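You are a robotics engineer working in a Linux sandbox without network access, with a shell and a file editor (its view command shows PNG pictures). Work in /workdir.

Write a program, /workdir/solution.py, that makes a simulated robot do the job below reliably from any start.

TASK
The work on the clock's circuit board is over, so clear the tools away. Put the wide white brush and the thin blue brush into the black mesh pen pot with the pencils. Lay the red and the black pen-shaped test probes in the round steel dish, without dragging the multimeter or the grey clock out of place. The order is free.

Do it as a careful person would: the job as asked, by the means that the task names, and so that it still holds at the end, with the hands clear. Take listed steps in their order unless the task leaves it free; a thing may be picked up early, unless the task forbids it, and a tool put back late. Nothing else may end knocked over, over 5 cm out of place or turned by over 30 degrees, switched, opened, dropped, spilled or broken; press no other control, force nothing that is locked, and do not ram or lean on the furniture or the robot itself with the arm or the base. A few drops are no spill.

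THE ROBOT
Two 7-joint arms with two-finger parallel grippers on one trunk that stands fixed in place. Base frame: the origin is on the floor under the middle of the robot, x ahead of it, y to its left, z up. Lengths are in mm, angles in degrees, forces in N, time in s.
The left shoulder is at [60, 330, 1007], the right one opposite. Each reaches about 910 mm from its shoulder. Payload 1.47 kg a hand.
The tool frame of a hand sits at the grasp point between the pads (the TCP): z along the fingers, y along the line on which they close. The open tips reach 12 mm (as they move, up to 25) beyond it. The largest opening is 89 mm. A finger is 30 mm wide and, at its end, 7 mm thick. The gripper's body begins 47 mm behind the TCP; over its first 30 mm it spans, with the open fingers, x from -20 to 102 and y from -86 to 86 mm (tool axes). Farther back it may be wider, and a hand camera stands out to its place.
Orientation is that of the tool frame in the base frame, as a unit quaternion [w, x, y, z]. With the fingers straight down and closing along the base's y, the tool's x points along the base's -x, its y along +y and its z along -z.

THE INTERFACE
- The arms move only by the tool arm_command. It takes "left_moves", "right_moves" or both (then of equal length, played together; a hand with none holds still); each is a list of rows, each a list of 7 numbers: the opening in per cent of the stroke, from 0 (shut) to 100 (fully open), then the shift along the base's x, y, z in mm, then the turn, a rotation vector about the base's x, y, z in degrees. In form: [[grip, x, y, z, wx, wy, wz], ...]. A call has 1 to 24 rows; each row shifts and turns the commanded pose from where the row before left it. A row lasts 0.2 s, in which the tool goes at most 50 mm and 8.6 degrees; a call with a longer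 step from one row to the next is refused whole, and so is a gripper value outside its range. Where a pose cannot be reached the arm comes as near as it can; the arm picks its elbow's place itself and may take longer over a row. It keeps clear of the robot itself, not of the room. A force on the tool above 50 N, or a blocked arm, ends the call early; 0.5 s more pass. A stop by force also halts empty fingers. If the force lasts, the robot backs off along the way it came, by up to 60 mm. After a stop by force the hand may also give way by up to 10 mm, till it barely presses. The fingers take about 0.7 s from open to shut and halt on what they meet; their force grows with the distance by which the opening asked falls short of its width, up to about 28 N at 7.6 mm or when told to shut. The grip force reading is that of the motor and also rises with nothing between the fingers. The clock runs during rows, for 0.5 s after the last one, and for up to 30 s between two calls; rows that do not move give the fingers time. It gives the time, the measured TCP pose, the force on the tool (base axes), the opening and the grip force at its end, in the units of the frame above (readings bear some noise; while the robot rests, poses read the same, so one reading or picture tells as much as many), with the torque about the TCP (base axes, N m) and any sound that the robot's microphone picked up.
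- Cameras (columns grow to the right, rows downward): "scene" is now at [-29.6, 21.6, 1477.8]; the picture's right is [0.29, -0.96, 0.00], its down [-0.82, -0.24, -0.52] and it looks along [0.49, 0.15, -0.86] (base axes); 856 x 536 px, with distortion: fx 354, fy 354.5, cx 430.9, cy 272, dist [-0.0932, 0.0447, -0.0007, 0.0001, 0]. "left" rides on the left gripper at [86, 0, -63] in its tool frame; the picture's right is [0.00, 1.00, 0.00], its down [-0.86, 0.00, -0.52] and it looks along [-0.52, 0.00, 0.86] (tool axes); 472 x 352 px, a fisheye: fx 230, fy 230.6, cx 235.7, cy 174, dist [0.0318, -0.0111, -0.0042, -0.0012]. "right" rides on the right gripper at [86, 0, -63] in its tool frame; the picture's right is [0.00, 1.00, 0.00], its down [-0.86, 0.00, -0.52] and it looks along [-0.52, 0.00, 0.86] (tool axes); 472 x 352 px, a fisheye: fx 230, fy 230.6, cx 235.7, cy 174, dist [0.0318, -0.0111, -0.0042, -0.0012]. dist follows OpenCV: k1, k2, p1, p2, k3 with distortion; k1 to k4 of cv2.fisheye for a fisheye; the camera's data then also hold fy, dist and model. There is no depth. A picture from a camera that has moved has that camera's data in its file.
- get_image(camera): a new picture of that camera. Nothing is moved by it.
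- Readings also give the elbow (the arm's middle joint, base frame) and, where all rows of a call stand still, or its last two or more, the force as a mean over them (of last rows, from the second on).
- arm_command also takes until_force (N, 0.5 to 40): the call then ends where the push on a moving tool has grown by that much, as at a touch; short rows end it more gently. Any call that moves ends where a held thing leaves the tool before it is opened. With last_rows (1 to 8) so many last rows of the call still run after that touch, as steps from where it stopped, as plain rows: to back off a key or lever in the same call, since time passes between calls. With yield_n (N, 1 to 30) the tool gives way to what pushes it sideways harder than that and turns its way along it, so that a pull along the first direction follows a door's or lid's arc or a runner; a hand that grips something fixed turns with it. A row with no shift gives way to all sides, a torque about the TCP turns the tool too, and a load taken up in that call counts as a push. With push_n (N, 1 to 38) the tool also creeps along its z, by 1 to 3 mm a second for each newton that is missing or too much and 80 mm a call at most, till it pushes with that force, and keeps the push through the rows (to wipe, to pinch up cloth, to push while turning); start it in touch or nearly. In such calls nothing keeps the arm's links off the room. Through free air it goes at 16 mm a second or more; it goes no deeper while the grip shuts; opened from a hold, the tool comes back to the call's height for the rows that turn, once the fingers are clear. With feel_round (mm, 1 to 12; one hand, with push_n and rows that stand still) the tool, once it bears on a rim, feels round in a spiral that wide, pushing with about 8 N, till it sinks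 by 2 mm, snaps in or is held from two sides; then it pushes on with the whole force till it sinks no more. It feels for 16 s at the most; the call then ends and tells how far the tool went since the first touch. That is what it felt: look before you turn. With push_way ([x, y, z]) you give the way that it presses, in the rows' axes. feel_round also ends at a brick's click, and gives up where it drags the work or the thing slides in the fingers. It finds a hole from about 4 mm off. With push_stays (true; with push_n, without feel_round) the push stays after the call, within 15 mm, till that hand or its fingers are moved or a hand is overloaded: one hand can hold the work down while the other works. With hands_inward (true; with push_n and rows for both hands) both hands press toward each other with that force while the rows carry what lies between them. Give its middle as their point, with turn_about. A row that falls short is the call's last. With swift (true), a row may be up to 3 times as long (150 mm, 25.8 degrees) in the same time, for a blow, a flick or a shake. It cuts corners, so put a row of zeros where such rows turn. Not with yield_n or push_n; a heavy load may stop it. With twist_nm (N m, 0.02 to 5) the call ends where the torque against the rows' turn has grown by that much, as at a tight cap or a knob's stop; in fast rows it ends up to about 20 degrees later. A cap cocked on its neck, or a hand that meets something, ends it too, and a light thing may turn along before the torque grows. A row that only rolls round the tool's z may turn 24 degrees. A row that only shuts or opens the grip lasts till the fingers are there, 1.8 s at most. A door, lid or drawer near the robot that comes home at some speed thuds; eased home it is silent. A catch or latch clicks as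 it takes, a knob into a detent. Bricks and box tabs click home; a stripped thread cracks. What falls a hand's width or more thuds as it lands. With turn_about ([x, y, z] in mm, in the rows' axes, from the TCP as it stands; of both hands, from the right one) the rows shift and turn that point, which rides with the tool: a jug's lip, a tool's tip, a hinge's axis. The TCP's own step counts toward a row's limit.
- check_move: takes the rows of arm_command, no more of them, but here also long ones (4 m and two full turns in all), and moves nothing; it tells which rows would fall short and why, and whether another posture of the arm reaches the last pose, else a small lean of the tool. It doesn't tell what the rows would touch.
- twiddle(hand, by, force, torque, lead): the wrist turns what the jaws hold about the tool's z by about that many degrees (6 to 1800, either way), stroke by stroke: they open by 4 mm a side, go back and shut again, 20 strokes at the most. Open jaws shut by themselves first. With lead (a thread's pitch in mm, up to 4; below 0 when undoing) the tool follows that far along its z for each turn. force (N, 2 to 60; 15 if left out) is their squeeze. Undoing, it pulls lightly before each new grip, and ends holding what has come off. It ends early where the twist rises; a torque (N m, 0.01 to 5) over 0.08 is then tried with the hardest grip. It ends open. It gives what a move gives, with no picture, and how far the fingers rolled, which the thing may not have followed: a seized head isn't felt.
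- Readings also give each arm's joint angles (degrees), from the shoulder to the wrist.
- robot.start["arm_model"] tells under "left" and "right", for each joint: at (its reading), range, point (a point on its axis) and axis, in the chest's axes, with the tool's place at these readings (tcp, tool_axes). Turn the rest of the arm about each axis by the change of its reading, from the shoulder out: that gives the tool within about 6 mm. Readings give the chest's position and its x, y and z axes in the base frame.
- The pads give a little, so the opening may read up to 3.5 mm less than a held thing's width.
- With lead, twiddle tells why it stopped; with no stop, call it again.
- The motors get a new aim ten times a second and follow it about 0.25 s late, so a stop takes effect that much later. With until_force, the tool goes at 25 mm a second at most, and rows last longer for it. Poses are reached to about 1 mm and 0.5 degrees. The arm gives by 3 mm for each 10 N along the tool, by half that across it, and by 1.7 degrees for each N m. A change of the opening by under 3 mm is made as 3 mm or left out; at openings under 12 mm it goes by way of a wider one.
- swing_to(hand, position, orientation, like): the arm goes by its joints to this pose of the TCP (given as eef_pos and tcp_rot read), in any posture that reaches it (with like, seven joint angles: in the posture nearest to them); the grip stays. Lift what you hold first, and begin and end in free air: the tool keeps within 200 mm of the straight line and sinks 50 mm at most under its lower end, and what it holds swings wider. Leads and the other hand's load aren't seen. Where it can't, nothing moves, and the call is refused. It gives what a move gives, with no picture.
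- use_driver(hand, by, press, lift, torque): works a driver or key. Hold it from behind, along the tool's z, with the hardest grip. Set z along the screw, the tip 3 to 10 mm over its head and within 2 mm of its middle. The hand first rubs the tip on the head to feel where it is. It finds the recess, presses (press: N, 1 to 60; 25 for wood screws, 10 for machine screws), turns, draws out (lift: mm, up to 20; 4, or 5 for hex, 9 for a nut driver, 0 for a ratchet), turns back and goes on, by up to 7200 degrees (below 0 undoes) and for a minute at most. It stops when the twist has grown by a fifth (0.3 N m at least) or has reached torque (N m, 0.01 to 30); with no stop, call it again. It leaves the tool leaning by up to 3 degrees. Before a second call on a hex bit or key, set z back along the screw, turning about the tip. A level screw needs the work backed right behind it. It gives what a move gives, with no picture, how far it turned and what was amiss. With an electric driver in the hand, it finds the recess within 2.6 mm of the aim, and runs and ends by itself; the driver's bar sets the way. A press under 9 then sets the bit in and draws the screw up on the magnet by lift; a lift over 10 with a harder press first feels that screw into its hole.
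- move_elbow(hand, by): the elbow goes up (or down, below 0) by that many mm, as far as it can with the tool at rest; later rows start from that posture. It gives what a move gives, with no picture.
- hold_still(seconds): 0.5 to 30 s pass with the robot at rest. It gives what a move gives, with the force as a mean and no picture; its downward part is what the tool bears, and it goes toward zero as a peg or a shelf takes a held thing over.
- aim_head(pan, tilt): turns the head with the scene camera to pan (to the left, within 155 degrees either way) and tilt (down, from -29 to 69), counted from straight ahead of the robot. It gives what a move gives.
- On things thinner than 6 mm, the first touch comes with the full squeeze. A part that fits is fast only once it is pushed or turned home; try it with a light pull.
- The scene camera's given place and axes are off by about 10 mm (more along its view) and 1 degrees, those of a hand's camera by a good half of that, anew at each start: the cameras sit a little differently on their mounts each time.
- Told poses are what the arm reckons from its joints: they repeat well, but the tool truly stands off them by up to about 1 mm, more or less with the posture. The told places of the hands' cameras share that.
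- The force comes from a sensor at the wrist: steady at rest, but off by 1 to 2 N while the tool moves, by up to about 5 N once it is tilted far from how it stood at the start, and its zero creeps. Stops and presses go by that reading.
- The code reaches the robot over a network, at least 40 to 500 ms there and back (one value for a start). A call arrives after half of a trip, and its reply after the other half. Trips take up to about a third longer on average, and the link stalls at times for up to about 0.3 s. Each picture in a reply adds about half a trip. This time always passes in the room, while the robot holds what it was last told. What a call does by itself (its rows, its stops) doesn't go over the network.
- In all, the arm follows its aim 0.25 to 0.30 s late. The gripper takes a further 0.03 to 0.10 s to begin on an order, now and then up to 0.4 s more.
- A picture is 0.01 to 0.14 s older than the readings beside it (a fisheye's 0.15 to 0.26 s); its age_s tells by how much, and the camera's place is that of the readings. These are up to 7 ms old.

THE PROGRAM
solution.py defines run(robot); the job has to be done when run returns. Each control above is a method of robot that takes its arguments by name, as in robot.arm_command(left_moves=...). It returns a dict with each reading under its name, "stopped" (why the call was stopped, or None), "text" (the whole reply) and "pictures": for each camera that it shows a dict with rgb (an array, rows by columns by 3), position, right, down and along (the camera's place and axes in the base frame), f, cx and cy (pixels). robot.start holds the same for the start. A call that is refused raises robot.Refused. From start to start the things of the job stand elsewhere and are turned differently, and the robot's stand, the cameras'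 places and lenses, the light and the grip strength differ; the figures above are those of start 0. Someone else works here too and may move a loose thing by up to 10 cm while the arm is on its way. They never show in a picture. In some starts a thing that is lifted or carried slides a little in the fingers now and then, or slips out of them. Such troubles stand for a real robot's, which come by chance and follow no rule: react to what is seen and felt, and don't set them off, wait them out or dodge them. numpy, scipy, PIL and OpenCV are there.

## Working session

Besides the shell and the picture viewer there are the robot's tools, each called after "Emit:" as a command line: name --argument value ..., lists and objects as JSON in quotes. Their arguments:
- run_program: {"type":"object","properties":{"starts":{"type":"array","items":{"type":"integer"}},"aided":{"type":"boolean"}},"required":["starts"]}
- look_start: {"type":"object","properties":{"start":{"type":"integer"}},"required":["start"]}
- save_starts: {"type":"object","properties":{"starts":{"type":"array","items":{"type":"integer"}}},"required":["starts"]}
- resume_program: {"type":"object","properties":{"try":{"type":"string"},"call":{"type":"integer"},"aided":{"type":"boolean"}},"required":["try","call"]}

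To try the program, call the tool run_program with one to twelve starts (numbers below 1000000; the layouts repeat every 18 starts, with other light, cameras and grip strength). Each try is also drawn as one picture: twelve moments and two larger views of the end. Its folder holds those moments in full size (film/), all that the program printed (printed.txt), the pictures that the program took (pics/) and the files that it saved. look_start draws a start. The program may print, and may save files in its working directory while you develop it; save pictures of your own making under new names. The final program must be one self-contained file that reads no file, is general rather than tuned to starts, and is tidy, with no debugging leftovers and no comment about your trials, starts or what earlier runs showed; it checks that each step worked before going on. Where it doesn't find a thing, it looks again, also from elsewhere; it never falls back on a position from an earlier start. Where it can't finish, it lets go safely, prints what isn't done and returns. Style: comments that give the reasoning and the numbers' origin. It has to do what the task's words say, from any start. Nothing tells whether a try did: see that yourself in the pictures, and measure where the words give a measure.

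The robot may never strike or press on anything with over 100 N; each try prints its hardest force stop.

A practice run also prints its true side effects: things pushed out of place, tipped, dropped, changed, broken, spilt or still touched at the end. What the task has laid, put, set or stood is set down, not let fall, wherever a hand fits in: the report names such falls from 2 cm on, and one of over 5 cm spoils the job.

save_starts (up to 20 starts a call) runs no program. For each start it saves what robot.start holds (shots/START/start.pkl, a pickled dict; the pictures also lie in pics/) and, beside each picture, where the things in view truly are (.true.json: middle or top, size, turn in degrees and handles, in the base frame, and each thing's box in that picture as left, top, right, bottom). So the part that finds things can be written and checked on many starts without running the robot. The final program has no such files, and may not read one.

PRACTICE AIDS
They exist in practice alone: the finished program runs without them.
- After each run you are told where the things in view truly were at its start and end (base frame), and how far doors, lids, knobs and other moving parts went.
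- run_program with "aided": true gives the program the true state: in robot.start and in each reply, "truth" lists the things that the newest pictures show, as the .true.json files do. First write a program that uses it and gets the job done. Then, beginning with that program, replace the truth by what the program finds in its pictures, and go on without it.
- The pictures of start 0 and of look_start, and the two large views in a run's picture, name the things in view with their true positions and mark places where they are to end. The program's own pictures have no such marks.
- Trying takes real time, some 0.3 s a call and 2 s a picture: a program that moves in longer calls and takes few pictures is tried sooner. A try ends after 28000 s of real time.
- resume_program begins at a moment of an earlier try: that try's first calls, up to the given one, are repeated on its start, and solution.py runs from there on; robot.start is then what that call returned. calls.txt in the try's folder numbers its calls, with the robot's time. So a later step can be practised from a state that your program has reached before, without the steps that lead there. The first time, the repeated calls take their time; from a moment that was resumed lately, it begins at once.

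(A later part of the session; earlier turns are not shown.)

```bash
cd /workdir; cat src/d_arm.py src/f_plan.py
```

```text
# ---------------------------------------------------------------------------------- the arms

class Setback(Exception):
    """A step did not work as planned; the job goes on with a fresh look."""


class Chain:
    """The kinematics of one arm, for many postures at a time."""

    def __init__(self, start, side):
        model, chest = start["arm_model"][side], np.array(start["chest position"])
        self.at, self.limits = np.array(model["at"]), np.array(model["range"])
        self.points, self.tcp = np.array(model["point"]) + chest, np.array(model["tcp"]) + chest
        self.axes = unit(np.array(model["axis"], float))
        self.tool = Rotation.from_matrix(np.array(model["tool_axes"]).T).as_matrix()

    def forward(self, joints):
        """The TCP, the tool's orientation, and a point on each joint's axis with that axis."""
        rotation, shift = np.tile(np.eye(3), (len(joints), 1, 1)), np.zeros((len(joints), 3))
        points, axes = [], []
        for point, axis, angle in zip(self.points, self.axes, (joints - self.at).T):
            points.append(rotation @ point + shift)
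            axes.append(rotation @ axis)
            rotation = rotation @ turn(axis, angle)
            shift = points[-1] - rotation @ point
        return rotation @ self.tcp + shift, rotation @ self.tool, np.stack(points, 1), np.stack(axes, 1)

    def inverse(self, positions, tools, joints=None, roll=0.0):
        """Postures for these poses, and which of them are sound.

        They start from the given joints, or else elbow up with the forearm rolled as given. The
        third joint stays as it starts, which keeps the elbow high above the desk.
        """
        if joints is None:
            wrist = positions - 247 * tools[:, :, 2] - self.points[0]
            joints = np.tile([0.0, 10, 0, 100, roll, 70, 0], (len(positions), 1))
            joints[:, 0] = np.degrees(np.arctan2(wrist[:, 1], wrist[:, 0])) * np.sign(self.axes[0, 2])
            twist = self.forward(joints)[1].transpose(0, 2, 1) @ tools
            joints[:, 6] = np.degrees(np.arctan2(twist[:, 1, 0] - twist[:, 0, 1], twist[:, 0, 0] + twist[:, 1, 1]))
            joints[:, 6] *= np.sign(self.axes[6] @ self.tool[:, 2])
        joints, free = np.array(np.broadcast_to(joints, (len(positions), 7)), float), [0, 1, 3, 4, 5, 6]
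        for _ in range(18):
            position, tool, points, axes = self.forward(joints)
            error = np.c_[(positions - position) / 300, Rotation.from_matrix(tools @ tool.transpose(0, 2, 1)).as_rotvec()]
            slope = np.concatenate([np.cross(axes, position[:, None] - points) / 300, axes], 2)[:, free]
            step = np.degrees(np.linalg.solve(slope @ slope.transpose(0, 2, 1) + 1e-3 * np.eye(6),
                                              slope @ error[..., None])[..., 0])
            joints[:, free] += step * np.minimum(1, 25 / (np.abs(step).max(1, keepdims=True) + 1e-9))
        joints = (joints + 180) % 360 - 180
        # The elbow is straight at 23 degrees and the wrist at 0; both are singular there.
        sound = (np.abs(error).max(1) < 3e-3) & (self.margin(joints) > 6) & (joints[:, 3] > 36) & (joints[:, 5] > 15)
        return joints, sound

    def margin(self, joints):
        return np.minimum(joints - self.limits[:, 0], self.limits[:, 1] - joints).min(-1)

    def links(self, joints):
        """Points along the arm from the elbow to the hand; the links are within 55 mm of them."""
        position, tool, points, _ = self.forward(joints)
        corners = np.stack([points[:, 3], points[:, 5], points[:, 6], position - 110 * tool[:, :, 2]], 1)
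        share_of = np.linspace(0, 1, 7)[:, None, None, None]
        return np.concatenate(corners[:, :-1] + share_of * (corners[:, 1:] - corners[:, :-1]), 1)


class Arm:
    """One arm with its gripper and its camera."""

    def __init__(self, robot, side):
        self.robot, self.side, self.chain = robot, side, Chain(robot.start, side)
        self.grip = 100.0
        self.held = None            # the stick in the fingers, in the tool frame
        self.mount, self.palette = np.zeros(6), None
        self.note(robot.start)

    def note(self, reply):
        w, x, y, z = reply[f"{self.side}_tcp_rot"]
        self.position = np.array(reply[f"{self.side}_eef_pos"], float)
        self.tool = Rotation.from_quat([x, y, z, w]).as_matrix()
        self.joints = np.array(reply[f"{self.side}_joint angles"], float)
        self.gap = reply[f"{self.side}_finger_gap"]
        self.stopped = reply.get("stopped")

    def rows(self, poses, step, angle):
        rows, position, tool = [], self.position, self.tool
        for next_position, next_tool in poses:
            shift = next_position - position
            rotation = Rotation.from_matrix(next_tool @ tool.T).as_rotvec(degrees=True)
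            count = int(max(1, np.ceil(norm(shift) / step), np.ceil(norm(rotation) / angle)))
            rows += [[self.grip, *(shift / count).tolist(), *(rotation / count).tolist()]] * count
            position, tool = next_position, next_tool
        return rows

    def command(self, rows, **options):
        for i in range(0, len(rows), 24):
            try:
                self.note(self.robot.arm_command(**{f"{self.side}_moves": rows[i:i + 24]}, **options))
            except self.robot.Refused as refusal:
                raise Setback(f"the robot refused a move: {refusal}")
            if self.held and (self.gap < 2.5 or "left the tool" in (self.stopped or "")):
                name, self.held = self.held.shape.name, None
                raise Setback(f"the {name} slipped out of the fingers")
            if self.stopped:
                break

    def follow(self, poses, step=25, angle=5):
        """Go through these poses in free air."""
        self.command(self.rows(poses, step, angle))
        position, tool = poses[-1]
        if norm(self.position - position) > 8 or angle_between(self.tool, tool) > 4:
            raise Setback(f"the {self.side} arm fell short of its pose")

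    def shift(self, offset, step=25):
        self.follow([(self.position + offset, self.tool)], step)

    def feel(self, position, force, step):
        """Go straight toward the position till the tool touches something; tells whether it did."""
        self.command(self.rows([(position, self.tool)], step, 5), until_force=force)
        return bool(self.stopped)

    def press(self):
        """Bear on the ground with some 5 N. Tips that merely touch it ride up over a thin brush."""
        self.command([[self.grip, 0, 0, -3, 0, 0, 0]])

    def withdraw(self, rise):
        """Draw the empty hand away: a level one goes backward first, off the brush that it stood up."""
        back = self.position - 55 * self.tool[:, 2] * (self.tool[2, 2] > -0.7)
        self.command(self.rows([(back, self.tool)], 12, 5) + [[self.grip, 0, 0, rise / 4, 0, 0, 0]] * 4)

    def can_follow(self, poses):
        """Ask the robot, which picks the elbow's place itself, whether it gets through the poses."""
        stride = int(np.ceil(len(poses) / 20))
        rows = self.rows(poses[::-stride][::-1], np.inf, np.inf)
        return not self.robot.check_move(**{f"{self.side}_moves": rows}).get(f"{self.side} hand would fall short")

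    def swing(self, joints):
        """Go to a posture by the joints; tells whether the robot took the order."""
        position, tool = [value[0] for value in self.chain.forward(joints[None])[:2]]
        x, y, z, w = Rotation.from_matrix(tool).as_quat().tolist()
        try:
            self.note(self.robot.swing_to(hand=self.side, position=position.tolist(),
                                          orientation=[w, x, y, z], like=joints.tolist()))
        except self.robot.Refused:
            return False
        if norm(self.position - position) > 10:
            raise Setback(f"the {self.side} arm was stopped on its way")
        return True

    def jaws(self, gap):
        self.grip = float(np.clip(gap / 0.889, 0, 100))     # the stroke is 88.9 mm
        if gap > 0:
            self.held = None
        self.command([[self.grip, 0, 0, 0, 0, 0, 0]] * 2)

    def look(self):
        # A picture is up to a quarter of a second older than its pose, so the arm has to be at rest.
        self.note(self.robot.hold_still(seconds=0.5))
        view = View(self.robot.get_image(camera=self.side)["pictures"][self.side], self.position, self.tool, self.gap)
        view.remount(self.mount)
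        if self.palette:
            view.classify(self.palette)
        return view

    def held_stick(self):
        """What the fingers hold, in the base frame."""
        return Stick(self.held.shape, self.position + self.tool @ self.held.centre, self.tool @ self.held.axis)

    def hold(self, stick):
        self.held = in_tool(stick, self.position, self.tool)


def in_tool(stick, position, tool):
    return Stick(stick.shape, (stick.centre - position) @ tool, stick.axis @ tool)


# ---------------------------------------------------------------------------------- planning

@dataclass(frozen=True)
class Handling:
    """How a tool is gripped and where it belongs."""
    side: str           # the arm on its container's side
    home: str
    span: tuple         # where along it the fingers may go for putting it away: from, best, to
    width: float        # what the fingers then read


# A brush is held by its ferrule, so that the fingers end above the pot's rim when its handle
# stands on the floor. A probe is held on the even part of its body, behind the collar.
HANDLING = {BLACK_PROBE: Handling("left", "dish", (-38, -8, 6), 8.5),
            RED_PROBE: Handling("left", "dish", (-38, -8, 6), 8.5),
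            BLUE_BRUSH: Handling("right", "pot", (38, 54, 62), 6.0),
            WHITE_BRUSH: Handling("right", "pot", (40, 45, 50), 26.0)}
PAD_END = 23.2          # beyond the TCP; the pads end 2 mm short of the finger tips
HOVER = 85.0            # the height above a grip from which the hand looks and to which it lifts
SPARE = 13.0            # how much wider than a thing the fingers open round it


@dataclass
class Pose:
    """A planned pose of the tool, reached in a straight line from the posture that lies above it."""
    position: np.ndarray
    tool: np.ndarray
    above: np.ndarray
    approach: np.ndarray        # from the pose to that posture
    gap: float                  # the fingers' opening on that line
    cost: float


def shortfall(clearance, wanted):
    return np.maximum(wanted - clearance, 0) ** 2


class Planner:
    """Chooses postures and ways for one arm."""

    def __init__(self, arm, other, desk):
        self.arm, self.other, self.desk, self.chain = arm, other, desk, arm.chain

    def hand(self, positions, tools, gap):
        return positions[..., None, :] + hand_points(round(gap)) @ tools.swapaxes(-1, -2)

    def body_clearance(self, joints):
        """Of the arm's links from the desk, the room and the other arm, per posture."""
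        links = self.chain.links(joints)
        camera = self.other.position + self.other.tool @ CAMERA_AT
        others = np.vstack([self.chain_of_other(), self.other.position, camera])
        position, tool = self.chain.forward(joints)[:2]
        mine = np.concatenate([links, position[:, None], (position + tool @ CAMERA_AT)[:, None]], 1)
        return np.min([(self.desk.room_distance(links) - 55).min(1),
                       (links[..., 2] - 55 - self.desk.floor - CLUTTER_HEIGHT).min(1) + 10,
                       (self.desk.things_distance(links[:, :-7]) - 55).min(1),
                       norm(mine[:, :, None] - others).min((1, 2)) - 130], 0)

    def chain_of_other(self):
        return self.other.chain.links(self.other.joints[None])[0]

    def free_clearance(self, joints, gap, held=None):
        """Of the arm, the hand and what it holds from everything, per posture."""
        positions, tools = self.chain.forward(joints)[:2]
        points = self.hand(positions, tools, gap)[:, ::3]
        if held:
            points = np.concatenate([points, positions[:, None] + held.line(8) @ tools.swapaxes(1, 2)], 1)
        distance = np.min([self.desk.things_distance(points, held and held.shape), self.desk.room_distance(points),
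                           points[..., 2] - self.desk.floor - CLUTTER_HEIGHT], 0)
        return np.minimum(distance.min(1), self.body_clearance(joints))

    def route(self, start, goal, gap, held=None):
        """The lowest way by the joints that is clear, as postures, or None.

        A straight line between the postures is arched by raising the shoulder. Near its ends the
        way need only be as clear as the ends are.
        """
        t = np.linspace(0, 1, max(4, int(np.abs(goal - start).max() / 4) + 2))
        for arch in (0, 4, 9, 16, 25):
            way = start + t[:, None] * (goal - start)
            way[:, 1] -= arch * np.sin(np.pi * t) ** 0.6
            check = np.unique(np.linspace(0, len(t) - 1, 17).astype(int))
            clearance = self.free_clearance(way[check], gap, held)
            wanted = np.minimum(22, np.minimum(clearance[0] - 3 + 70 * t, clearance[-1] - 3 + 70 * (1 - t)))
            if (clearance >= wanted[check]).all():
                return way
        return None

    def travel(self, joints, start=None):
        start = self.arm.joints if start is None else start
        return np.abs(joints - start) @ [1, 1, 0.5, 0.5, 0.6, 0.6, 0.5]

    def viewpoint(self, target, places):
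        """A posture whose camera looks at the target from one of the places, the earlier the better."""
        cases = list(product(range(len(places)), np.arange(0, 360, 20.0)))
        index, bearing = np.array([c[0] for c in cases]), np.array([c[1] for c in cases])
        cameras = np.array(places)[index]
        # The camera looks 31 degrees off the fingers; the target goes 9 degrees nearer to the
        # picture's upper edge, since the fingers fill its lower part.
        sight = unit(target - cameras)
        level = frame(sight, heading(10.0) + 0.3 * UP)
        tools = level @ turn(UP, bearing) @ turn(np.array([0, 1.0, 0]), 22.0)
        joints, sound = self.chain.inverse(cameras - tools @ CAMERA_AT, tools)
        cost = 60 * index + self.travel(joints) * 0.5 + 250 * (1 + tools[:, 2, 2]) + shortfall(self.chain.margin(joints), 15)
        for i in np.argsort(cost):
            if sound[i] and self.free_clearance(joints[i][None], 89)[0] > 25:
                return joints[i]
        return None

    def reachable(self, positions, tools, approaches, rolls=(0,)):
        """(index, posture above, cost) of the poses for which the whole approach is within reach."""
        found = []
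        for roll in rolls:
            low, low_sound = self.chain.inverse(positions, tools, roll=roll)
            high, high_sound = self.chain.inverse(positions + approaches, tools, low)
            cost = 0.1 * (shortfall(np.minimum(self.chain.margin(low), self.chain.margin(high)), 18)
                          + shortfall(np.minimum(low[:, 3], high[:, 3]), 48) + shortfall(high[:, 5], 35))
            sound = low_sound & high_sound & (np.abs(high - low).max(1) < 60) & (low[:, 4] * roll >= 0)
            sound[sound] = np.minimum(self.body_clearance(low[sound]), self.body_clearance(high[sound])) > 0 if sound.any() else []
            found += [(i, high[i], cost[i]) for i in np.flatnonzero(sound)]
        return found

    def grips(self, stick, span, gap, least_cost):
        """Ways to take the stick from above."""
        shape, desk = stick.shape, self.desk
        cases = np.array(list(product(np.arange(span[0], span[2] + 1, 4.0 if span[2] - span[0] < 60 else 10.0),
                                      (1, -1), (0, 4, -4, 8, -8, 14, -14, 22, -22), (0, 4, -4, 8, -8, 14, -14))))
        along, side, pitch, roll = cases.T
        across = unit(np.cross(UP, stick.axis))
        downward = turn(stick.axis, roll) @ turn(across, pitch) @ np.cross(across, stick.axis)
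        tools = frame(downward, side[:, None] * stick.axis)
        # The stick goes 9 mm deep between the pads, or as deep as the ground lets the tips go.
        positions = stick.at(along) - downward * (tip_reach(gap) - 9)
        tips = positions[:, None] + np.array(list(product((-15, 15), (-gap / 2 - 7, gap / 2 + 7), [25]))) @ tools.swapaxes(1, 2)
        positions[:, 2] += np.maximum(0, desk.ground(stick.at(along)) - tips[..., 2].min(1))
        # The length of stick that lies well within the pads decides how firmly it is held.
        inside = (stick.at(along[:, None] + np.arange(-20, 21)) - positions[:, None]) @ tools
        bite = ((np.abs(inside[..., 0]) < 15) & (inside[..., 2] < PAD_END)).sum(1)
        cost = least_cost + 0.02 * (along - span[1]) ** 2 + 0.04 * pitch ** 2 + 0.15 * roll ** 2 + 0.25 * shortfall(bite, 24)
        grips, keep = [], np.flatnonzero(bite >= 6)
        for i, above, strain in self.reachable(positions[keep], tools[keep], np.tile(UP * HOVER, (len(keep), 1))):
            grips.append(Pose(positions[keep[i]], tools[keep[i]], above, UP * HOVER, gap, cost[keep[i]] + strain))
        for grip in grips:
            hand = self.hand(grip.position, grip.tool, gap)
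            swept = hand + np.arange(0, 4)[:, None, None] * grip.approach / 3
            things = min(desk.things_distance(swept[:, ::2], shape).min(), desk.room_distance(hand[::4]).min())
            tips = hand[hand_points(round(gap))[:, 2] > 20]
            body = hand[hand_points(round(gap))[:, 2] < -40]
            clutter = min(desk.clutter_distance(hand).min(), (body[:, 2] - desk.floor).min() - 8)
            # The map also shows clutter where the mat is merely hidden, so that never rules a grip out.
            grip.cost += (4 * shortfall(things, 7) + 1000 * (things < 1) + shortfall(max(clutter, -2), 6)
                          + 80 * ramp(clutter, -2, -10) + 40 * np.mean(desk.cell(tips) > 0))
        return [grip for grip in grips if grip.cost < 1000]

    def placing(self, held, goals, start, gap, shunned=(), stay=0.0):
        """The best pose that brings the held stick to one of the goals, and the way there.

        A goal is (middle, axis, the way the fingers should point, approach, cost). With stay, each
        millimetre and degree that the hand has to go from its start costs that much.
        """
        desk = self.desk
        centres, axes, pointing, approaches, costs = [np.array(column) for column in zip(*goals)]
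        tools = frame(axes, pointing) @ frame(held.axis, UP).T
        positions = centres - tools @ held.centre
        upright = abs(axes[0, 2]) > 0.7
        rolls = (90, -90) if upright else (0,)      # a level hand needs the forearm rolled, either way
        here, facing = self.chain.forward(start[None])[:2]
        costs = costs + stay * (norm(positions + approaches - here) + angle_between(tools, facing[0]))
        poses = [Pose(positions[i], tools[i], above, approaches[i], gap, costs[i] + strain + 0.1 * self.travel(above, start))
                 for i, above, strain in self.reachable(positions, tools, approaches, rolls)]
        best, routes = None, 0
        for pose in sorted(poses, key=lambda pose: pose.cost):
            if (best and pose.cost >= best[0].cost) or routes > 25:
                break
            if any(norm(pose.position - place) < 8 for place in shunned):
                continue
            moves = [0 * UP, pose.approach / 6, pose.approach / 3]
            if upright:     # the open hand leaves a standing brush backward
                moves += [-25 * pose.tool[:, 2], -50 * pose.tool[:, 2]]
            hand = self.hand(pose.position + np.array(moves), pose.tool, gap)[:, ::2]
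            clearance = min(desk.things_distance(hand, held.shape).min(), desk.room_distance(hand[:, ::2]).min(),
                            desk.clutter_distance(hand[0]).min() + 8, hand[..., 2].min() - desk.floor + 8 * (not upright))
            pose.cost += 0.6 * shortfall(clearance, 16 if upright else 6)
            if (clearance < 2 and upright) or (best and pose.cost >= best[0].cost):
                continue
            routes += 1
            way = self.route(start, pose.above, 25, held)
            if way is not None:
                best = pose, way
        return best

    def in_dish(self, shape):
        """Goals on the dish's floor, side by side, with the lead leaving toward the meter's side."""
        goals, desk = [], self.desk
        for bearing, offset in product(np.arange(0, 360, 10.0), (-24, -14, 0, 14, 24)):
            axis = heading(bearing)
            centre = desk.dish + offset * np.cross(UP, axis) + UP * (DISH_FLOOR + shape.half_height)
            others = [stick.distance(Stick(shape, centre, axis).line()).min() for other, stick in desk.sticks.items()
                      if other is not shape]
            cost = 40 * (1 - axis @ heading(30.0)) + 0.1 * (abs(offset) - 14) ** 2 + 0.5 * shortfall(min(others + [99]), 22)
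            goals.append((centre, axis, -UP, UP * 60, cost))
        return goals

    def in_pot(self, shape):
        """Goals in the pot, handle down, in the room left by what stands there, leaning to the rim."""
        desk, radius = self.desk, shape.parts[0][2]
        stands = []
        for bearing, foot_radius, swing in product(np.arange(0, 360, 15.0), (12, 17, 22), (0, -25, 25)):
            foot = desk.pot + foot_radius * heading(bearing) + UP * POT_FLOOR
            rim = desk.pot + (POT_RADIUS - radius - 8) * heading(bearing + swing) + UP * POT_HEIGHT
            axis = unit(rim - foot)
            line = foot + np.arange(0, 2 * shape.half_length, 4)[:, None] * axis
            others = [stick.distance(line).min() - other.parts[0][2] for other, stick in desk.sticks.items()
                      if other is not shape]
            cost = 0.4 * shortfall(min(others + [99]) - radius, 14) + 0.02 * (foot_radius - 17) ** 2
            stands.append((cost, bearing, foot + shape.half_length * axis, axis))
        chosen = []
        for stand in sorted(stands, key=lambda stand: stand[0]):
            if len(chosen) < 10 and all(norm(stand[2] - other[2]) > 7 for other in chosen):
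                chosen.append(stand)
        # The approach starts with the foot above the pencils, which end 135 mm over the mat.
        # A hand that points to the right would hide the pot from the other hand's camera.
        return [(centre, axis, heading(bearing), axis * 145 / axis[2], cost + 0.02 * shortfall(bearing, 0))
                for (cost, _, centre, axis), bearing in product(chosen, np.arange(-50, 131, 10.0))]

    def on_mat(self, stick):
        """Goals on bare mat close by, well within reach, where the hand has room all along the stick."""
        desk, shape = self.desk, stick.shape
        spots = grid(*desk.window(stick.centre, 260, 20), desk.floor + shape.half_height).reshape(-1, 3)
        spots = spots[norm(spots[:, :2] - self.chain.points[0, :2]) < 630]
        goals = []
        for bearing in np.arange(0, 360, 30.0):
            axis, across = heading(bearing), heading(bearing + 90)
            outline = (np.linspace(-1, 1, 25)[:, None, None] * (shape.half_length + 8) * axis
                       + np.linspace(-1, 1, 7)[:, None] * (shape.half_width + 20) * across).reshape(-1, 3)
            points = spots[:, None] + outline
            room = desk.things_distance(points, shape).min(1)
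            cost = (0.15 * norm(spots - stick.centre) + 15 * (1 - axis @ stick.axis) + 0.05 * shortfall(room, 65)
                    + 300 * (desk.cell(points) > 0).mean(1))
            bare = (desk.cell(points).max(1) <= 12) & (room > 10) & (points[..., 0].min(1) > desk.front + 10)
            goals += [(spots[i], axis, -UP, UP * 70, cost[i]) for i in np.flatnonzero(bare)]
        return sorted(goals, key=lambda goal: goal[-1])[:150]
```

```bash
cd /workdir; cat src/g_job.py; cat dev/hooks.py
```

```text
# ---------------------------------------------------------------------------------- the job

# The first look over the desk: (camera's place, heading, tilt of the hand). The hand turns a lot
# between the views, which is what lets the camera's mount be told from the mat's height.
SURVEY = {"right": [((500, -60, 1090), -40, 10), ((600, -110, 1070), -100, 28), ((720, -130, 1070), -170, 31),
                    ((660, 40, 1040), -150, 22), ((540, -70, 1070), -200, 20), ((580, -300, 1060), -270, -4)],
          "left": [((510, 330, 1080), 40, 10), ((620, 460, 1030), 110, 25), ((760, 480, 1020), 190, 31),
                   ((700, 280, 1020), 170, 25), ((560, 260, 1030), 100, 20), ((620, 540, 1040), 265, -4)]}
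SURVEYED = {"right": (-350, 250), "left": (50, 680)}
REST = {"right": ((450, -340, 1150), -180, 10), "left": ((450, 400, 1150), 180, 10)}
ROUGH_FLOOR = 750.0     # a desk's usual height; the calibration starts from it


class Job:
    def __init__(self, robot):
        self.arms = {side: Arm(robot, side) for side in ("right", "left")}
        self.desk = Desk(ROUGH_FLOOR)
        self.planners = {side: Planner(arm, self.other(arm), self.desk) for side, arm in self.arms.items()}
        self.recent = None      # (spot, views) of the last look round, till something is handled
        self.origin = None      # where the tool in the hand lay, as a goal for putting it back
        self.watching = False   # whether the idle hand's camera is on the pot
        self.done = set()       # the tools that have been seen in their places

    def other(self, arm):
        return self.arms["left" if arm.side == "right" else "right"]

    # ------------------------------------------------------------------ moving

    def posture(self, arm, camera, bearing, tilt):
        tool = turn(UP, bearing) @ turn(np.array([0, 1.0, 0]), tilt) @ np.diag([-1.0, 1, -1])
        return arm.chain.inverse((camera - tool @ CAMERA_AT)[None], tool[None])[0][0]

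    def go(self, arm, joints):
        """Take the empty hand to a posture."""
        if np.abs(joints - arm.joints).max() < 2:
            return
        way = self.planners[arm.side].route(arm.joints, joints, arm.gap)
        if way is None:
            arm.withdraw(60)
            way = self.planners[arm.side].route(arm.joints, joints, arm.gap)
        if way is None:
            raise Setback(f"no clear way for the {arm.side} arm")
        arched = np.abs(way - np.linspace(way[0], way[-1], len(way))).max() > 1
        stops = sorted({len(way) // 5, len(way) * 4 // 5, len(way) - 1}) if arched else [len(way) - 1]
        for last, stop in zip([0] + stops, stops):
            if stop > last and not arm.swing(way[stop]):
                arm.follow(list(zip(*arm.chain.forward(way[last + 1:stop + 1])[:2])), 40, 8)

    def carry(self, arm, way):
        """Take the hand with its load gently along a way."""
        poses = list(zip(*arm.chain.forward(way[1:])[:2]))
        if arm.can_follow(poses):
            arm.follow(poses, 30, 6)
        elif not all(arm.swing(joints) for joints in way[::-5][::-1]):
            raise Setback("the robot refused the way")

    def rest(self, arm):
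        self.go(arm, self.posture(arm, *REST[arm.side]))

    def take_turn(self, arm):
        """Only one arm works at a time."""
        self.rest(self.other(arm))
        return self.planners[arm.side]

    # ------------------------------------------------------------------ looking

    def survey(self):
        """Calibrate both cameras, map the desk and note where everything is."""
        desk, views, floors = self.desk, {}, []
        for side, arm in self.arms.items():
            views[side] = []
            arm.jaws(89)
            for offset in ((0, 0, 0), (-35, 20, 15)):
                for camera, bearing, tilt in SURVEY[side]:
                    if arm.swing(self.posture(arm, np.add(camera, offset), bearing, tilt)):
                        views[side].append(arm.look())
                arm.mount, floor, error = calibrate(views[side], np.arange(380.0, 920), np.arange(*SURVEYED[side], 1.0), ROUGH_FLOOR)
                if error < 1.2:
                    break
            if error > 3:
                raise Setback(f"the {side} camera's views of the desk do not agree")
            floors.append(floor)
            arm.palette = Palette(views[side], grid(np.arange(490, 800, 3), np.arange(-260, 580, 3), floor).reshape(-1, 3))
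            for view in views[side]:
                view.classify(arm.palette)
            arm.swing(self.posture(arm, *REST[side]))
        desk.floor = np.mean(floors)
        for side, ys in (("right", desk.ys[desk.ys < 170]), ("left", desk.ys[desk.ys >= 170])):
            desk.map_clutter(views[side], desk.xs, ys)
        desk.find_edges()
        for shape, handling in HANDLING.items():
            low, high = SURVEYED[handling.side]
            middle = np.array([desk.front + 200, (low + high) / 2])
            self.find_home(handling.home, views[handling.side], middle, 300)
            self.find_stick(shape, views[handling.side], middle, 300)

    def find_home(self, home, views, spot, reach):
        """Look for the pot or the dish within reach of a spot; tells whether it is there."""
        desk = self.desk
        score, place = (find_pot if home == "pot" else find_dish)(views, desk.floor, *desk.window(spot, reach, 6))
        if score < (0.25 if home == "pot" else 0.35):
            return False
        setattr(desk, home, place)
        desk.field = None
        if home == "dish":
            for view in views:
                view.mark_dish(place)
        elif len(views) > 1:
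            for pencil in PENCILS:
                stick = find_standing(pencil, views, place)
                if stick.score > pencil.least:
                    desk.sticks[pencil] = stick
        return True

    def find_stick(self, shape, views, spot, reach, last=None):
        """Look for a tool within reach of a spot, in and on its container, and where it last was."""
        desk, home = self.desk, HANDLING[shape].home
        found = [find_lying(shape, views, desk.mat, *desk.window(spot, reach))]
        if home == "pot" and desk.pot is not None:
            found += [find_standing(shape, views, desk.pot), find_raised(shape, views, desk.pot)]
        if home == "dish" and desk.dish is not None:
            inside = [find_lying(shape, views, desk.bowl, *desk.window(desk.dish, DISH_FLOOR_RADIUS))]
            inside += [settle(last, views, desk.bowl)] if last and desk.over_dish(last.centre) else []
            found = ([stick for stick in found if not desk.over_dish(stick.centre)]
                     + [stick for stick in inside if desk.over_dish(stick.centre)])
        # Mesh and pencils hide much of what is in the pot, and steel gives less contrast than the mat.
        found = [stick for stick in found if stick.score > shape.least * (0.6 if self.is_home(stick) else 1)]
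        if not found:
            return None
        desk.sticks[shape] = max(found, key=lambda stick: stick.score * (1.25 if self.is_home(stick) else 1))
        return desk.sticks[shape]

    def look_round(self, spot):
        """Three views of a spot from different sides. The containers near it are found anew."""
        if self.recent and norm(self.recent[0] - spot[:2]) < 60:
            return self.recent[1]
        desk, arm = self.desk, self.arms["left" if spot[1] > self.desk.right + 480 else "right"]
        planner, views = self.take_turn(arm), []
        target = np.r_[spot[:2], desk.floor + 25]
        inward = unit((arm.chain.points[0] - target) * [1, 1, 0])
        for bearing in (105, 0, -105):
            places = [target + turn(UP, bearing) @ inward * radius + inward * pull + UP * height
                      for radius, pull, height in ((110, 0, 250), (120, 0, 300), (110, 60, 270), (120, 40, 350), (70, 120, 320))]
            joints = planner.viewpoint(target, places)
            if joints is not None:
                self.go(arm, joints)
                if arm.gap < 80:
                    arm.jaws(89)
                views.append(arm.look())
        if len(views) < 2:
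            raise Setback("no viewpoint within reach")
        for home in ("pot", "dish"):
            place = getattr(desk, home)
            if place is not None and norm(place[:2] - spot[:2]) < 220:
                self.find_home(home, views, place, 130)
        self.recent = spot[:2], views
        return views

    def search_spots(self, near):
        """The place where a thing was last seen, then all the mat, the nearest parts first."""
        desk = self.desk
        spots = [np.array([desk.front + 190, y]) for y in np.linspace(desk.right + 130, desk.left - 130, 4)]
        return spots if near is None else [near[:2]] + sorted(spots, key=lambda spot: norm(spot - near[:2]))

    def locate(self, shape):
        """A fresh, close view of a tool, and of the clutter round it."""
        last = self.desk.sticks.pop(shape, None)
        for spot in self.search_spots(last and last.centre):
            views = self.look_round(spot)
            stick = self.find_stick(shape, views, spot, 250, last)
            if stick and norm(stick.centre[:2] - self.recent[0]) > 90:
                views = self.look_round(stick.centre)
                stick = self.find_stick(shape, views, stick.centre, 150, last)
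            if stick:
                self.desk.map_clutter(views, *self.desk.window(stick.centre, 170), without=stick)
                return stick
        self.desk.sticks.pop(shape, None)
        return None

    def locate_home(self, home):
        for spot in self.search_spots(getattr(self.desk, home)):
            if self.find_home(home, self.look_round(spot), spot, 200):
                return
        raise Setback(f"the {home} was not found")

    def is_home(self, stick):
        desk, (foot, top) = self.desk, sorted(stick.line()[[0, -1]], key=lambda end: end[2])
        if HANDLING[stick.shape].home == "dish":
            return (desk.dish is not None and norm(stick.centre[:2] - desk.dish[:2]) < 42
                    and stick.centre[2] < desk.floor + DISH_HEIGHT - 6)
        if desk.pot is None or top[2] < desk.floor + POT_HEIGHT + 15:
            return False
        at_rim = foot + (top - foot) * (desk.floor + POT_HEIGHT - foot[2]) / (top[2] - foot[2])
        return foot[2] < desk.floor + 30 and max(norm(foot[:2] - desk.pot[:2]), norm(at_rim[:2] - desk.pot[:2])) < POT_RADIUS + 2

    def watch(self, arm):
        """Up to two views by the idle hand of the pot and of the brush that hangs above it."""
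        watcher, pot = self.other(arm), self.desk.pot
        views, taken = [], []
        watcher.jaws(89)
        # A brush swivels about the line on which the fingers close, so that is the best line of sight.
        for bearing in sorted(np.arange(30.0, 181, 15), key=lambda bearing: -abs(heading(bearing) @ arm.tool[:, 1])):
            if len(views) < 2 and heading(bearing) @ arm.tool[:, 2] > -0.6 and all(abs(bearing - b) > 35 for b in taken):
                places = [pot + heading(bearing) * out + UP * height for out, height in ((240, 350), (280, 390), (210, 450))]
                joints = self.planners[watcher.side].viewpoint(pot + UP * 120, places)
                if joints is not None:
                    self.go(watcher, joints)
                    views.append(watcher.look())
                    taken.append(bearing)
        return views

    def see_in_hand(self, arm, views):
        """Measure how the stick sits between the pads, where it can only have slid and swivelled."""
        stick, pads = arm.held_stick(), arm.position + 18 * arm.tool[:, 2]
        directions = [0.4 * arm.tool[:, 1], np.cross(arm.tool[:, 1], stick.axis)]
        angle, slide = np.array(list(product(np.arange(-45.0, 46, 3), np.arange(-30.0, 31, 6)))).T
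        swivel = turn(arm.tool[:, 1], angle)
        axes = swivel @ stick.axis
        guess = best_of(stick.shape, views, pads + swivel @ (stick.centre - pads) + slide[:, None] * axes, axes, 1)[0]
        seen, unslid = refine(guess, views, directions, 3), refine(stick, views, directions[:1], 2, slide=False)
        if seen.score > max(0.4 * stick.shape.least, unslid.score + 0.03):
            arm.hold(seen)

    # ------------------------------------------------------------------ handling

    def goals(self, planner, stick, home):
        if home == "mat":
            return planner.on_mat(stick)
        if home == "back":
            return [self.origin] + planner.on_mat(stick)
        return planner.in_pot(stick.shape) if home == "pot" else planner.in_dish(stick.shape)

    def choose_grip(self, planner, stick, home, span, shunned):
        """The grip that is best together with the placing that it allows, or None."""
        goals, grips = self.goals(planner, stick, home), []
        # A narrow opening has to be aimed better, so it is only taken where a wide one has no room.
        for spare, cost in ((SPARE, 0), (SPARE / 2, 25)):
            if not grips or grips[0].cost > cost:
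                grips += planner.grips(stick, span, HANDLING[stick.shape].width + spare, cost)
                grips = sorted((grip for grip in grips if all(norm(grip.position - p) > 7 for p in shunned)),
                               key=lambda grip: grip.cost)
        best = None, np.inf
        # The hand can face either way along the stick, which leads to quite different placings.
        for facing in (1, -1):
            for grip in [grip for grip in grips if facing * grip.tool[:, 0] @ stick.axis > 0][:2] if goals else []:
                plan = planner.placing(in_tool(stick, grip.position, grip.tool), goals, grip.above, grip.gap)
                if plan and grip.cost + plan[0].cost < best[1]:
                    best = grip, grip.cost + plan[0].cost
        return best[0]

    def put_away(self, stick, shunned):
        """Take a tool to its container, or first to a better place on the mat if it lies awkwardly."""
        shape, handling = stick.shape, HANDLING[stick.shape]
        if getattr(self.desk, handling.home) is None:
            self.locate_home(handling.home)
            return
        arm, home = self.arms[handling.side], handling.home
        grip = self.choose_grip(self.take_turn(arm), stick, home, handling.span, shunned)
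        cost = grip.cost if grip else np.inf
        if cost > 160:
            span = (-0.7 * shape.half_length, 0, handling.span[2])
            for helper in (arm, self.other(arm)):
                aside = self.choose_grip(self.take_turn(helper), stick, "mat", span, shunned)
                if aside and aside.cost + 130 < cost:
                    arm, home, grip = helper, "mat", aside
                    break
        if grip is None:
            shunned.clear()
            raise Setback(f"no way to take the {shape.name}")
        self.take_turn(arm)
        self.recent = None
        self.pick_up(arm, stick, grip, shunned)
        self.put_down(arm, home)

    def pick_up(self, arm, stick, grip, shunned):
        """Go down round the tool, close the fingers and lift it."""
        shape, handling, desk = stick.shape, HANDLING[stick.shape], self.desk
        relative = frame(stick.axis, UP).T
        offset, tool = relative @ (grip.position - stick.centre), relative @ grip.tool
        arm.jaws(grip.gap)
        self.go(arm, grip.above)
        # Look on the way down, twice: the thing may have been moved since it was found.
        for height in (20, 6):
            stick = self.see_again(arm, stick)
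            position = stick.centre + frame(stick.axis, UP) @ offset
            position[2] = grip.position[2]
            arm.follow([(np.r_[position[:2], arm.position[2]], frame(stick.axis, UP) @ tool)])
            if arm.feel(position + UP * height, 3, 5):
                shunned.append(grip.position)
                raise Setback(f"something is in the way to the {shape.name}")
        # Thin things are only held if the tips reach the ground, so that is felt for.
        low = stick.at((position - stick.centre) @ stick.axis)[2] - desk.ground(position) < 14
        if arm.feel(position - UP * (6 if low else 0), 2, 2):
            if arm.position[2] > position[2] + 6:
                shunned.append(grip.position)
                raise Setback(f"something is in the way to the {shape.name}")
            stick.centre[2] += min(0.0, arm.position[2] - position[2])
            if low:
                arm.press()
        arm.jaws(0)
        if not 3 < arm.gap < handling.width + 6:
            arm.jaws(grip.gap)
            shunned.append(grip.position)
            raise Setback(f"the fingers missed the {shape.name}")
        self.origin = stick.centre, stick.axis, arm.tool[:, 2], grip.approach, 0.0
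        arm.hold(stick)
        # The pads centre the stick and line it up.
        arm.held.centre[1] = arm.held.axis[1] = 0
        arm.held.axis = unit(arm.held.axis)
        # A lead may be caught under the meter and would tow it. The leads run to the desk's front
        # edge, so once a probe is above the clutter, it goes toward that edge as it rises.
        slack = np.clip(arm.position[0] - desk.front - 100, 0, 45) if handling.home == "dish" else 0
        arm.follow([(arm.position + UP * CLUTTER_HEIGHT, arm.tool), (arm.position + grip.approach - [slack, 0, 0], arm.tool)], 15)

    def see_again(self, arm, stick):
        """The stick as the hand that is over it sees it, which is best across its length."""
        view = arm.look()
        if self.desk.over_dish(stick.centre):
            view.mark_dish(self.desk.dish)
        seen = refine(stick, [view], [unit(np.cross(UP, stick.axis))], 2.5)
        if seen.score < max(0.45 * stick.score, 0.7 * stick.shape.least) or seen.apart(stick) > 15:
            raise Setback(f"the {stick.shape.name} is not where it was")
        return Stick(stick.shape, seen.at((stick.centre - seen.centre) @ seen.axis), seen.axis, stick.score)

    def put_down(self, arm, home):
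        """Bring what the hand holds above its place, look, lower it by touch, and let go."""
        shape, gap, shunned = arm.held.shape, arm.gap + SPARE, []
        try:
            for attempt in range(5):
                pose = self.hover(arm, home, gap, shunned)
                # A touch well above the place is a rim or a pencil. If it keeps coming, the tool has
                # turned in the fingers and one end is down already.
                if self.lower(arm, pose, home, tolerance=(10, 10, 18, 25, 35)[attempt]):
                    break
                shunned.append(pose.position)
                arm.follow([(pose.position + pose.approach, pose.tool)], 15)
            else:
                raise Setback(f"the {shape.name} did not go into its place")
        finally:
            self.desk.sticks[shape] = arm.held_stick() if arm.held else Stick(shape, arm.position, UP)
        arm.jaws(gap)
        arm.withdraw(75)

    def hover(self, arm, home, gap, shunned):
        """Get above the place; each look from there may call for another pose. Returns the last."""
        planner, looked = self.planners[arm.side], False
        for look_again in (home in ("pot", "dish"),) * 2 + (False,):
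            goals = self.goals(planner, arm.held_stick(), home)
            plan = goals and planner.placing(arm.held, goals, arm.joints, gap, shunned, stay=1.0 if looked else 0.0)
            near = plan and (norm(plan[0].position + plan[0].approach - arm.position) < 40
                             and angle_between(plan[0].tool, arm.tool) < 25)
            if near:
                arm.follow([(plan[0].position + plan[0].approach, plan[0].tool)], 15)
            else:
                if looked:      # the watching arm may be in the way
                    self.rest(self.other(arm))
                    plan = goals and planner.placing(arm.held, goals, arm.joints, gap, shunned)
                if not plan:
                    raise Setback(f"no way to put the {arm.held.shape.name} in its place")
                self.carry(arm, plan[1])
            if (looked and near) or not look_again:
                return plan[0]
            self.look_before_placing(arm, home)
            looked = True

    def look_before_placing(self, arm, home):
        """Find the container once more, and see how the tool sits in the fingers."""
        desk, before = self.desk, getattr(self.desk, home)
        own = arm.look()
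        views = self.watch(arm) if home == "pot" else []
        self.watching = bool(views)
        if (views or home == "dish") and not self.find_home(home, views or [own], before, 130):
            raise Setback(f"the {home} is not where it was")
        for shape, stick in desk.sticks.items():
            if shape in HANDLING and HANDLING[shape].home == home and norm(stick.centre[:2] - before[:2]) < 60:
                stick.centre = stick.centre + getattr(desk, home) - before
        if views:
            self.see_in_hand(arm, views + [own])

    def lower(self, arm, pose, home, tolerance):
        """Go down till the tool rests; tells whether that happened where it should."""
        way_down = -unit(pose.approach)
        if not arm.can_follow([(pose.position, pose.tool)]):
            return False
        if not arm.feel(pose.position - 14 * way_down, 2, 4) and not arm.feel(pose.position + 15 * way_down, 1.5, 2):
            return False
        if (pose.position - arm.position) @ way_down > tolerance:
            return False
        if home == "pot" and self.watching:
            # The pot's floor feels just like the mat, so only a look tells that the pot is still there.
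            before = self.desk.pot
            if self.find_home("pot", [self.other(arm).look()], before, 130) and norm(self.desk.pot - before) > 20:
                return False
        return True

    def recover(self):
        """Get both hands empty and clear of the desk."""
        self.recent = None
        for arm in self.arms.values():
            if arm.held:
                try:
                    self.rest(self.other(arm))
                    self.put_down(arm, "back")
                except Setback as setback:
                    print(f"Setback: {setback}.")
            if arm.held:
                arm.feel(np.r_[arm.position[:2], self.desk.floor], 2, 4)
                arm.jaws(arm.gap + SPARE)
            if arm.position[2] < self.desk.floor + 180:
                arm.withdraw(self.desk.floor + 180 - arm.position[2])

    def attempt(self, step, *arguments):
        """Do a step; if it fails, say why and get the hands free."""
        try:
            return step(*arguments)
        except Setback as setback:
            print(f"Setback: {setback}.")
        try:
            self.recover()
        except Setback as setback:
            print(f"Setback: {setback}.")

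    def attend_to(self, shape, shunned):
        """Look where a tool is, and handle it unless it is in its place; tells whether it was seen."""
        stick = self.locate(shape)
        if stick and self.is_home(stick):
            self.done.add(shape)
        elif stick:
            # Whatever shares its container may be disturbed, and is looked at again afterwards.
            self.done -= {other for other in HANDLING if HANDLING[other].home == HANDLING[shape].home}
            self.put_away(stick, shunned)
        return stick is not None

    def work(self):
        """Go on till every tool has been seen in its place, or has had its share of attempts."""
        self.survey()
        shunned, attempts = {shape: [] for shape in HANDLING}, dict.fromkeys(HANDLING, 9)
        while waiting := [shape for shape in HANDLING if shape not in self.done and attempts[shape] > 0]:
            shape = waiting[0]
            seen = self.attempt(self.attend_to, shape, shunned[shape])
            # A search of the whole mat that found nothing is made twice at the most.
            attempts[shape] -= 0 if shape in self.done else 5 if seen is False else 1


def run(robot):
    job = Job(robot)
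    job.attempt(job.work)
    for arm in job.arms.values():
        job.attempt(job.rest, arm)
    for shape, handling in HANDLING.items():
        if shape not in job.done:
            print(f"Not done: the {shape.name} is not in the {handling.home}.")


# ==== DEV HOOKS
import builtins, pickle, time, traceback
np.set_printoptions(suppress=True, precision=1, linewidth=250)
_S = {'n': 0, 'truth': {}, 't': 0, 'save': True}
def _log(*a):
    with open('log.txt', 'a') as f: builtins.print('%5.0f' % _S['t'], *a, file=f)
def print(*a):
    _log('PRINT', *a); builtins.print('%.0f' % _S['t'], *a)
def _st(s): return 'None' if s is None else f'{s.shape.name} {s.centre} {np.round(s.axis*100).astype(int)} sc {s.score:.2f}'
def _wrap(cls, name, fmt):
    f = getattr(cls, name)
    def g(self, *a, **k):
        t = time.time()
        try: r = f(self, *a, **k)
        except Setback as e:
            _log(name, 'SETBACK', e); raise
        m = fmt(self, r, *a, **k)
        if m is not None: _log(name, m, '(%.0fs)' % (time.time() - t))
        return r
    setattr(cls, name, g)
_note = Arm.note
def _n(self, reply):
    _note(self, reply); _S['t'] = reply.get('t', 0); self.reply = reply
Arm.note = _n
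class _R:
    def __init__(s, r): s.r = r
    def __getattr__(s, k): return getattr(s.r, k)
    def get_image(s, camera):
        r = s.r.get_image(camera=camera); _S['truth'] = r.get('truth') or []; return r
def _look(self, v):
    p = dict(v.picture); p.update(cam=self.side, truth=_S['truth'], mount=self.mount, held=None if not self.held else (self.held.shape.name, self.held.centre, self.held.axis),
                                  state={k: x for k, x in self.reply.items() if k not in ('pictures', 'truth', 'text')})
    pickle.dump(p, open(f"p{_S['n']:03d}_{self.side}.pkl", 'wb')); _S['n'] += 1
    T = [(t['name'][:6], t['centre'], t.get('yaw'), t.get('tilt')) for t in _S['truth'] if any(w in t['name'] for w in ('probe', 'brush', 'pot', 'dish', 'multim', 'pencil'))]
    new = [t for t in T if t not in _S.setdefault('seen', [])]; _S['seen'] += new
    return f"p{_S['n']-1:03d} {self.side} cam {v.position} " + ' '.join(f"{n}{np.int32(c).tolist()}y{y:.0f}t{tl}" for n, c, y, tl in new)
_wrap(Arm, 'look', _look)
_a = lambda s: f"{s.side} {s.position} q {np.int32(s.joints)} gap {s.gap} F {s.reply[s.side+'_contact_force']} {s.stopped or ''} {s.reply.get('sound') or ''}"
_wrap(Arm, 'follow', lambda s, r, *a, **k: _a(s))
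_wrap(Arm, 'feel', lambda s, r, p, *a: f"to {p} " + _a(s)[:130])
_wrap(Arm, 'swing', lambda s, r, q: None if r and np.abs(q - s.joints).max() < 12 else f"{r} want {np.int32(q)} " + _a(s))
_wrap(Arm, 'jaws', lambda s, r, g: _a(s) if g < 80 else None)
_wrap(Arm, 'can_follow', lambda s, r, p: None if r else 'NO')
_wrap(Job, 'find_home', lambda s, r, h, v, *a: f"{h} {r} {getattr(s.desk, h)} sc {_S.get('bp', 0):.2f} n{len(v)} " + (' '.join(_st(s.desk.sticks.get(p)) for p in PENCILS) if h == 'pot' and len(v) > 1 else ''))
_wrap(Job, 'find_stick', lambda s, r, sh, *a: _st(r) + (f' home {s.is_home(r)}' if r else ' ' + sh.name))
_wrap(Job, 'choose_grip', lambda s, r, pl, st, home, *a: f"{pl.arm.side} {home} " + ('NONE' if r is None else f"grip {r.cost:.0f} gap {r.gap:.0f} s {(r.position-st.centre)@st.axis:.0f} {r.position} z {np.round(r.tool[:,2]*100)} x {np.round(r.tool[:,0]*100)} q {np.int32(r.above)}"))
_wrap(Job, 'see_in_hand', lambda s, r, arm, v: f"{arm.held.centre} {np.round(arm.held.axis*100)} world " + _st(arm.held_stick()))
_wrap(Job, 'pick_up', lambda s, r, arm, *a: f"held {arm.held.centre} {np.round(arm.held.axis*100)}")
_wrap(Job, 'lower', lambda s, r, arm, pose, home, **k: f"{r} cost {pose.cost:.0f} z {np.round(pose.tool[:,2]*100)} x {np.round(pose.tool[:,0]*100)} off {arm.position-pose.position} " + _st(arm.held_stick()))
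_wrap(Job, 'survey', lambda s, r: f"floor {s.desk.floor:.1f} edges {s.desk.front} {s.desk.right} {s.desk.left}")
_init = Job.__init__
def _i(self, robot): _init(self, robot); _S['job'] = self
Job.__init__ = _i
def _dump():
    J = _S['job']; d = J.desk
    pickle.dump(dict(desk={k: v for k, v in d.__dict__.items() if k not in ('field', 'sticks')}, sticks={k.name: (v.centre, v.axis) for k, v in d.sticks.items()},
                     arms={h: dict(joints=a.joints, position=a.position, tool=a.tool, gap=a.gap, held=a.held and (a.held.shape.name, a.held.centre, a.held.axis)) for h, a in J.arms.items()}), open('s%04d.pkl' % _S['t'], 'wb'))
def _pre(name):
    f = getattr(Job, name)
    def g(self, *a, **k): _dump(); return f(self, *a, **k)
    setattr(Job, name, g)
for _x in ('put_away', 'hover', 'recover'): _pre(_x)
_wrap(Job, 'carry', lambda s, r, arm, way: 'clear %.0f elbow %s' % (s.planners[arm.side].body_clearance(arm.joints[None])[0], arm.reply[arm.side + '_elbow']))
_bp, _cal, _rf = best_place, calibrate, refine
def best_place(*a):
    r = _bp(*a); _S['bp'] = r[0]; return r
def calibrate(*a):
    r = _cal(*a); _log('calib', np.round(r[0], 2).tolist(), '%.1f %.2f' % r[1:]); return r
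def refine(g, v, d, spread, *a, **k):
    r = _rf(g, v, d, spread, *a, **k)
    if spread == 2.5 or abs(norm(d[0]) - .4) < .01: _log('  seen', _st(r), 'apart %.1f' % r.apart(g))
    return r
_run = run
def run(robot):
    t = time.time()
    try: _run(_R(robot))
    except Exception:
        _log(traceback.format_exc()); raise
    _log('END real %.0f' % (time.time() - t))
```

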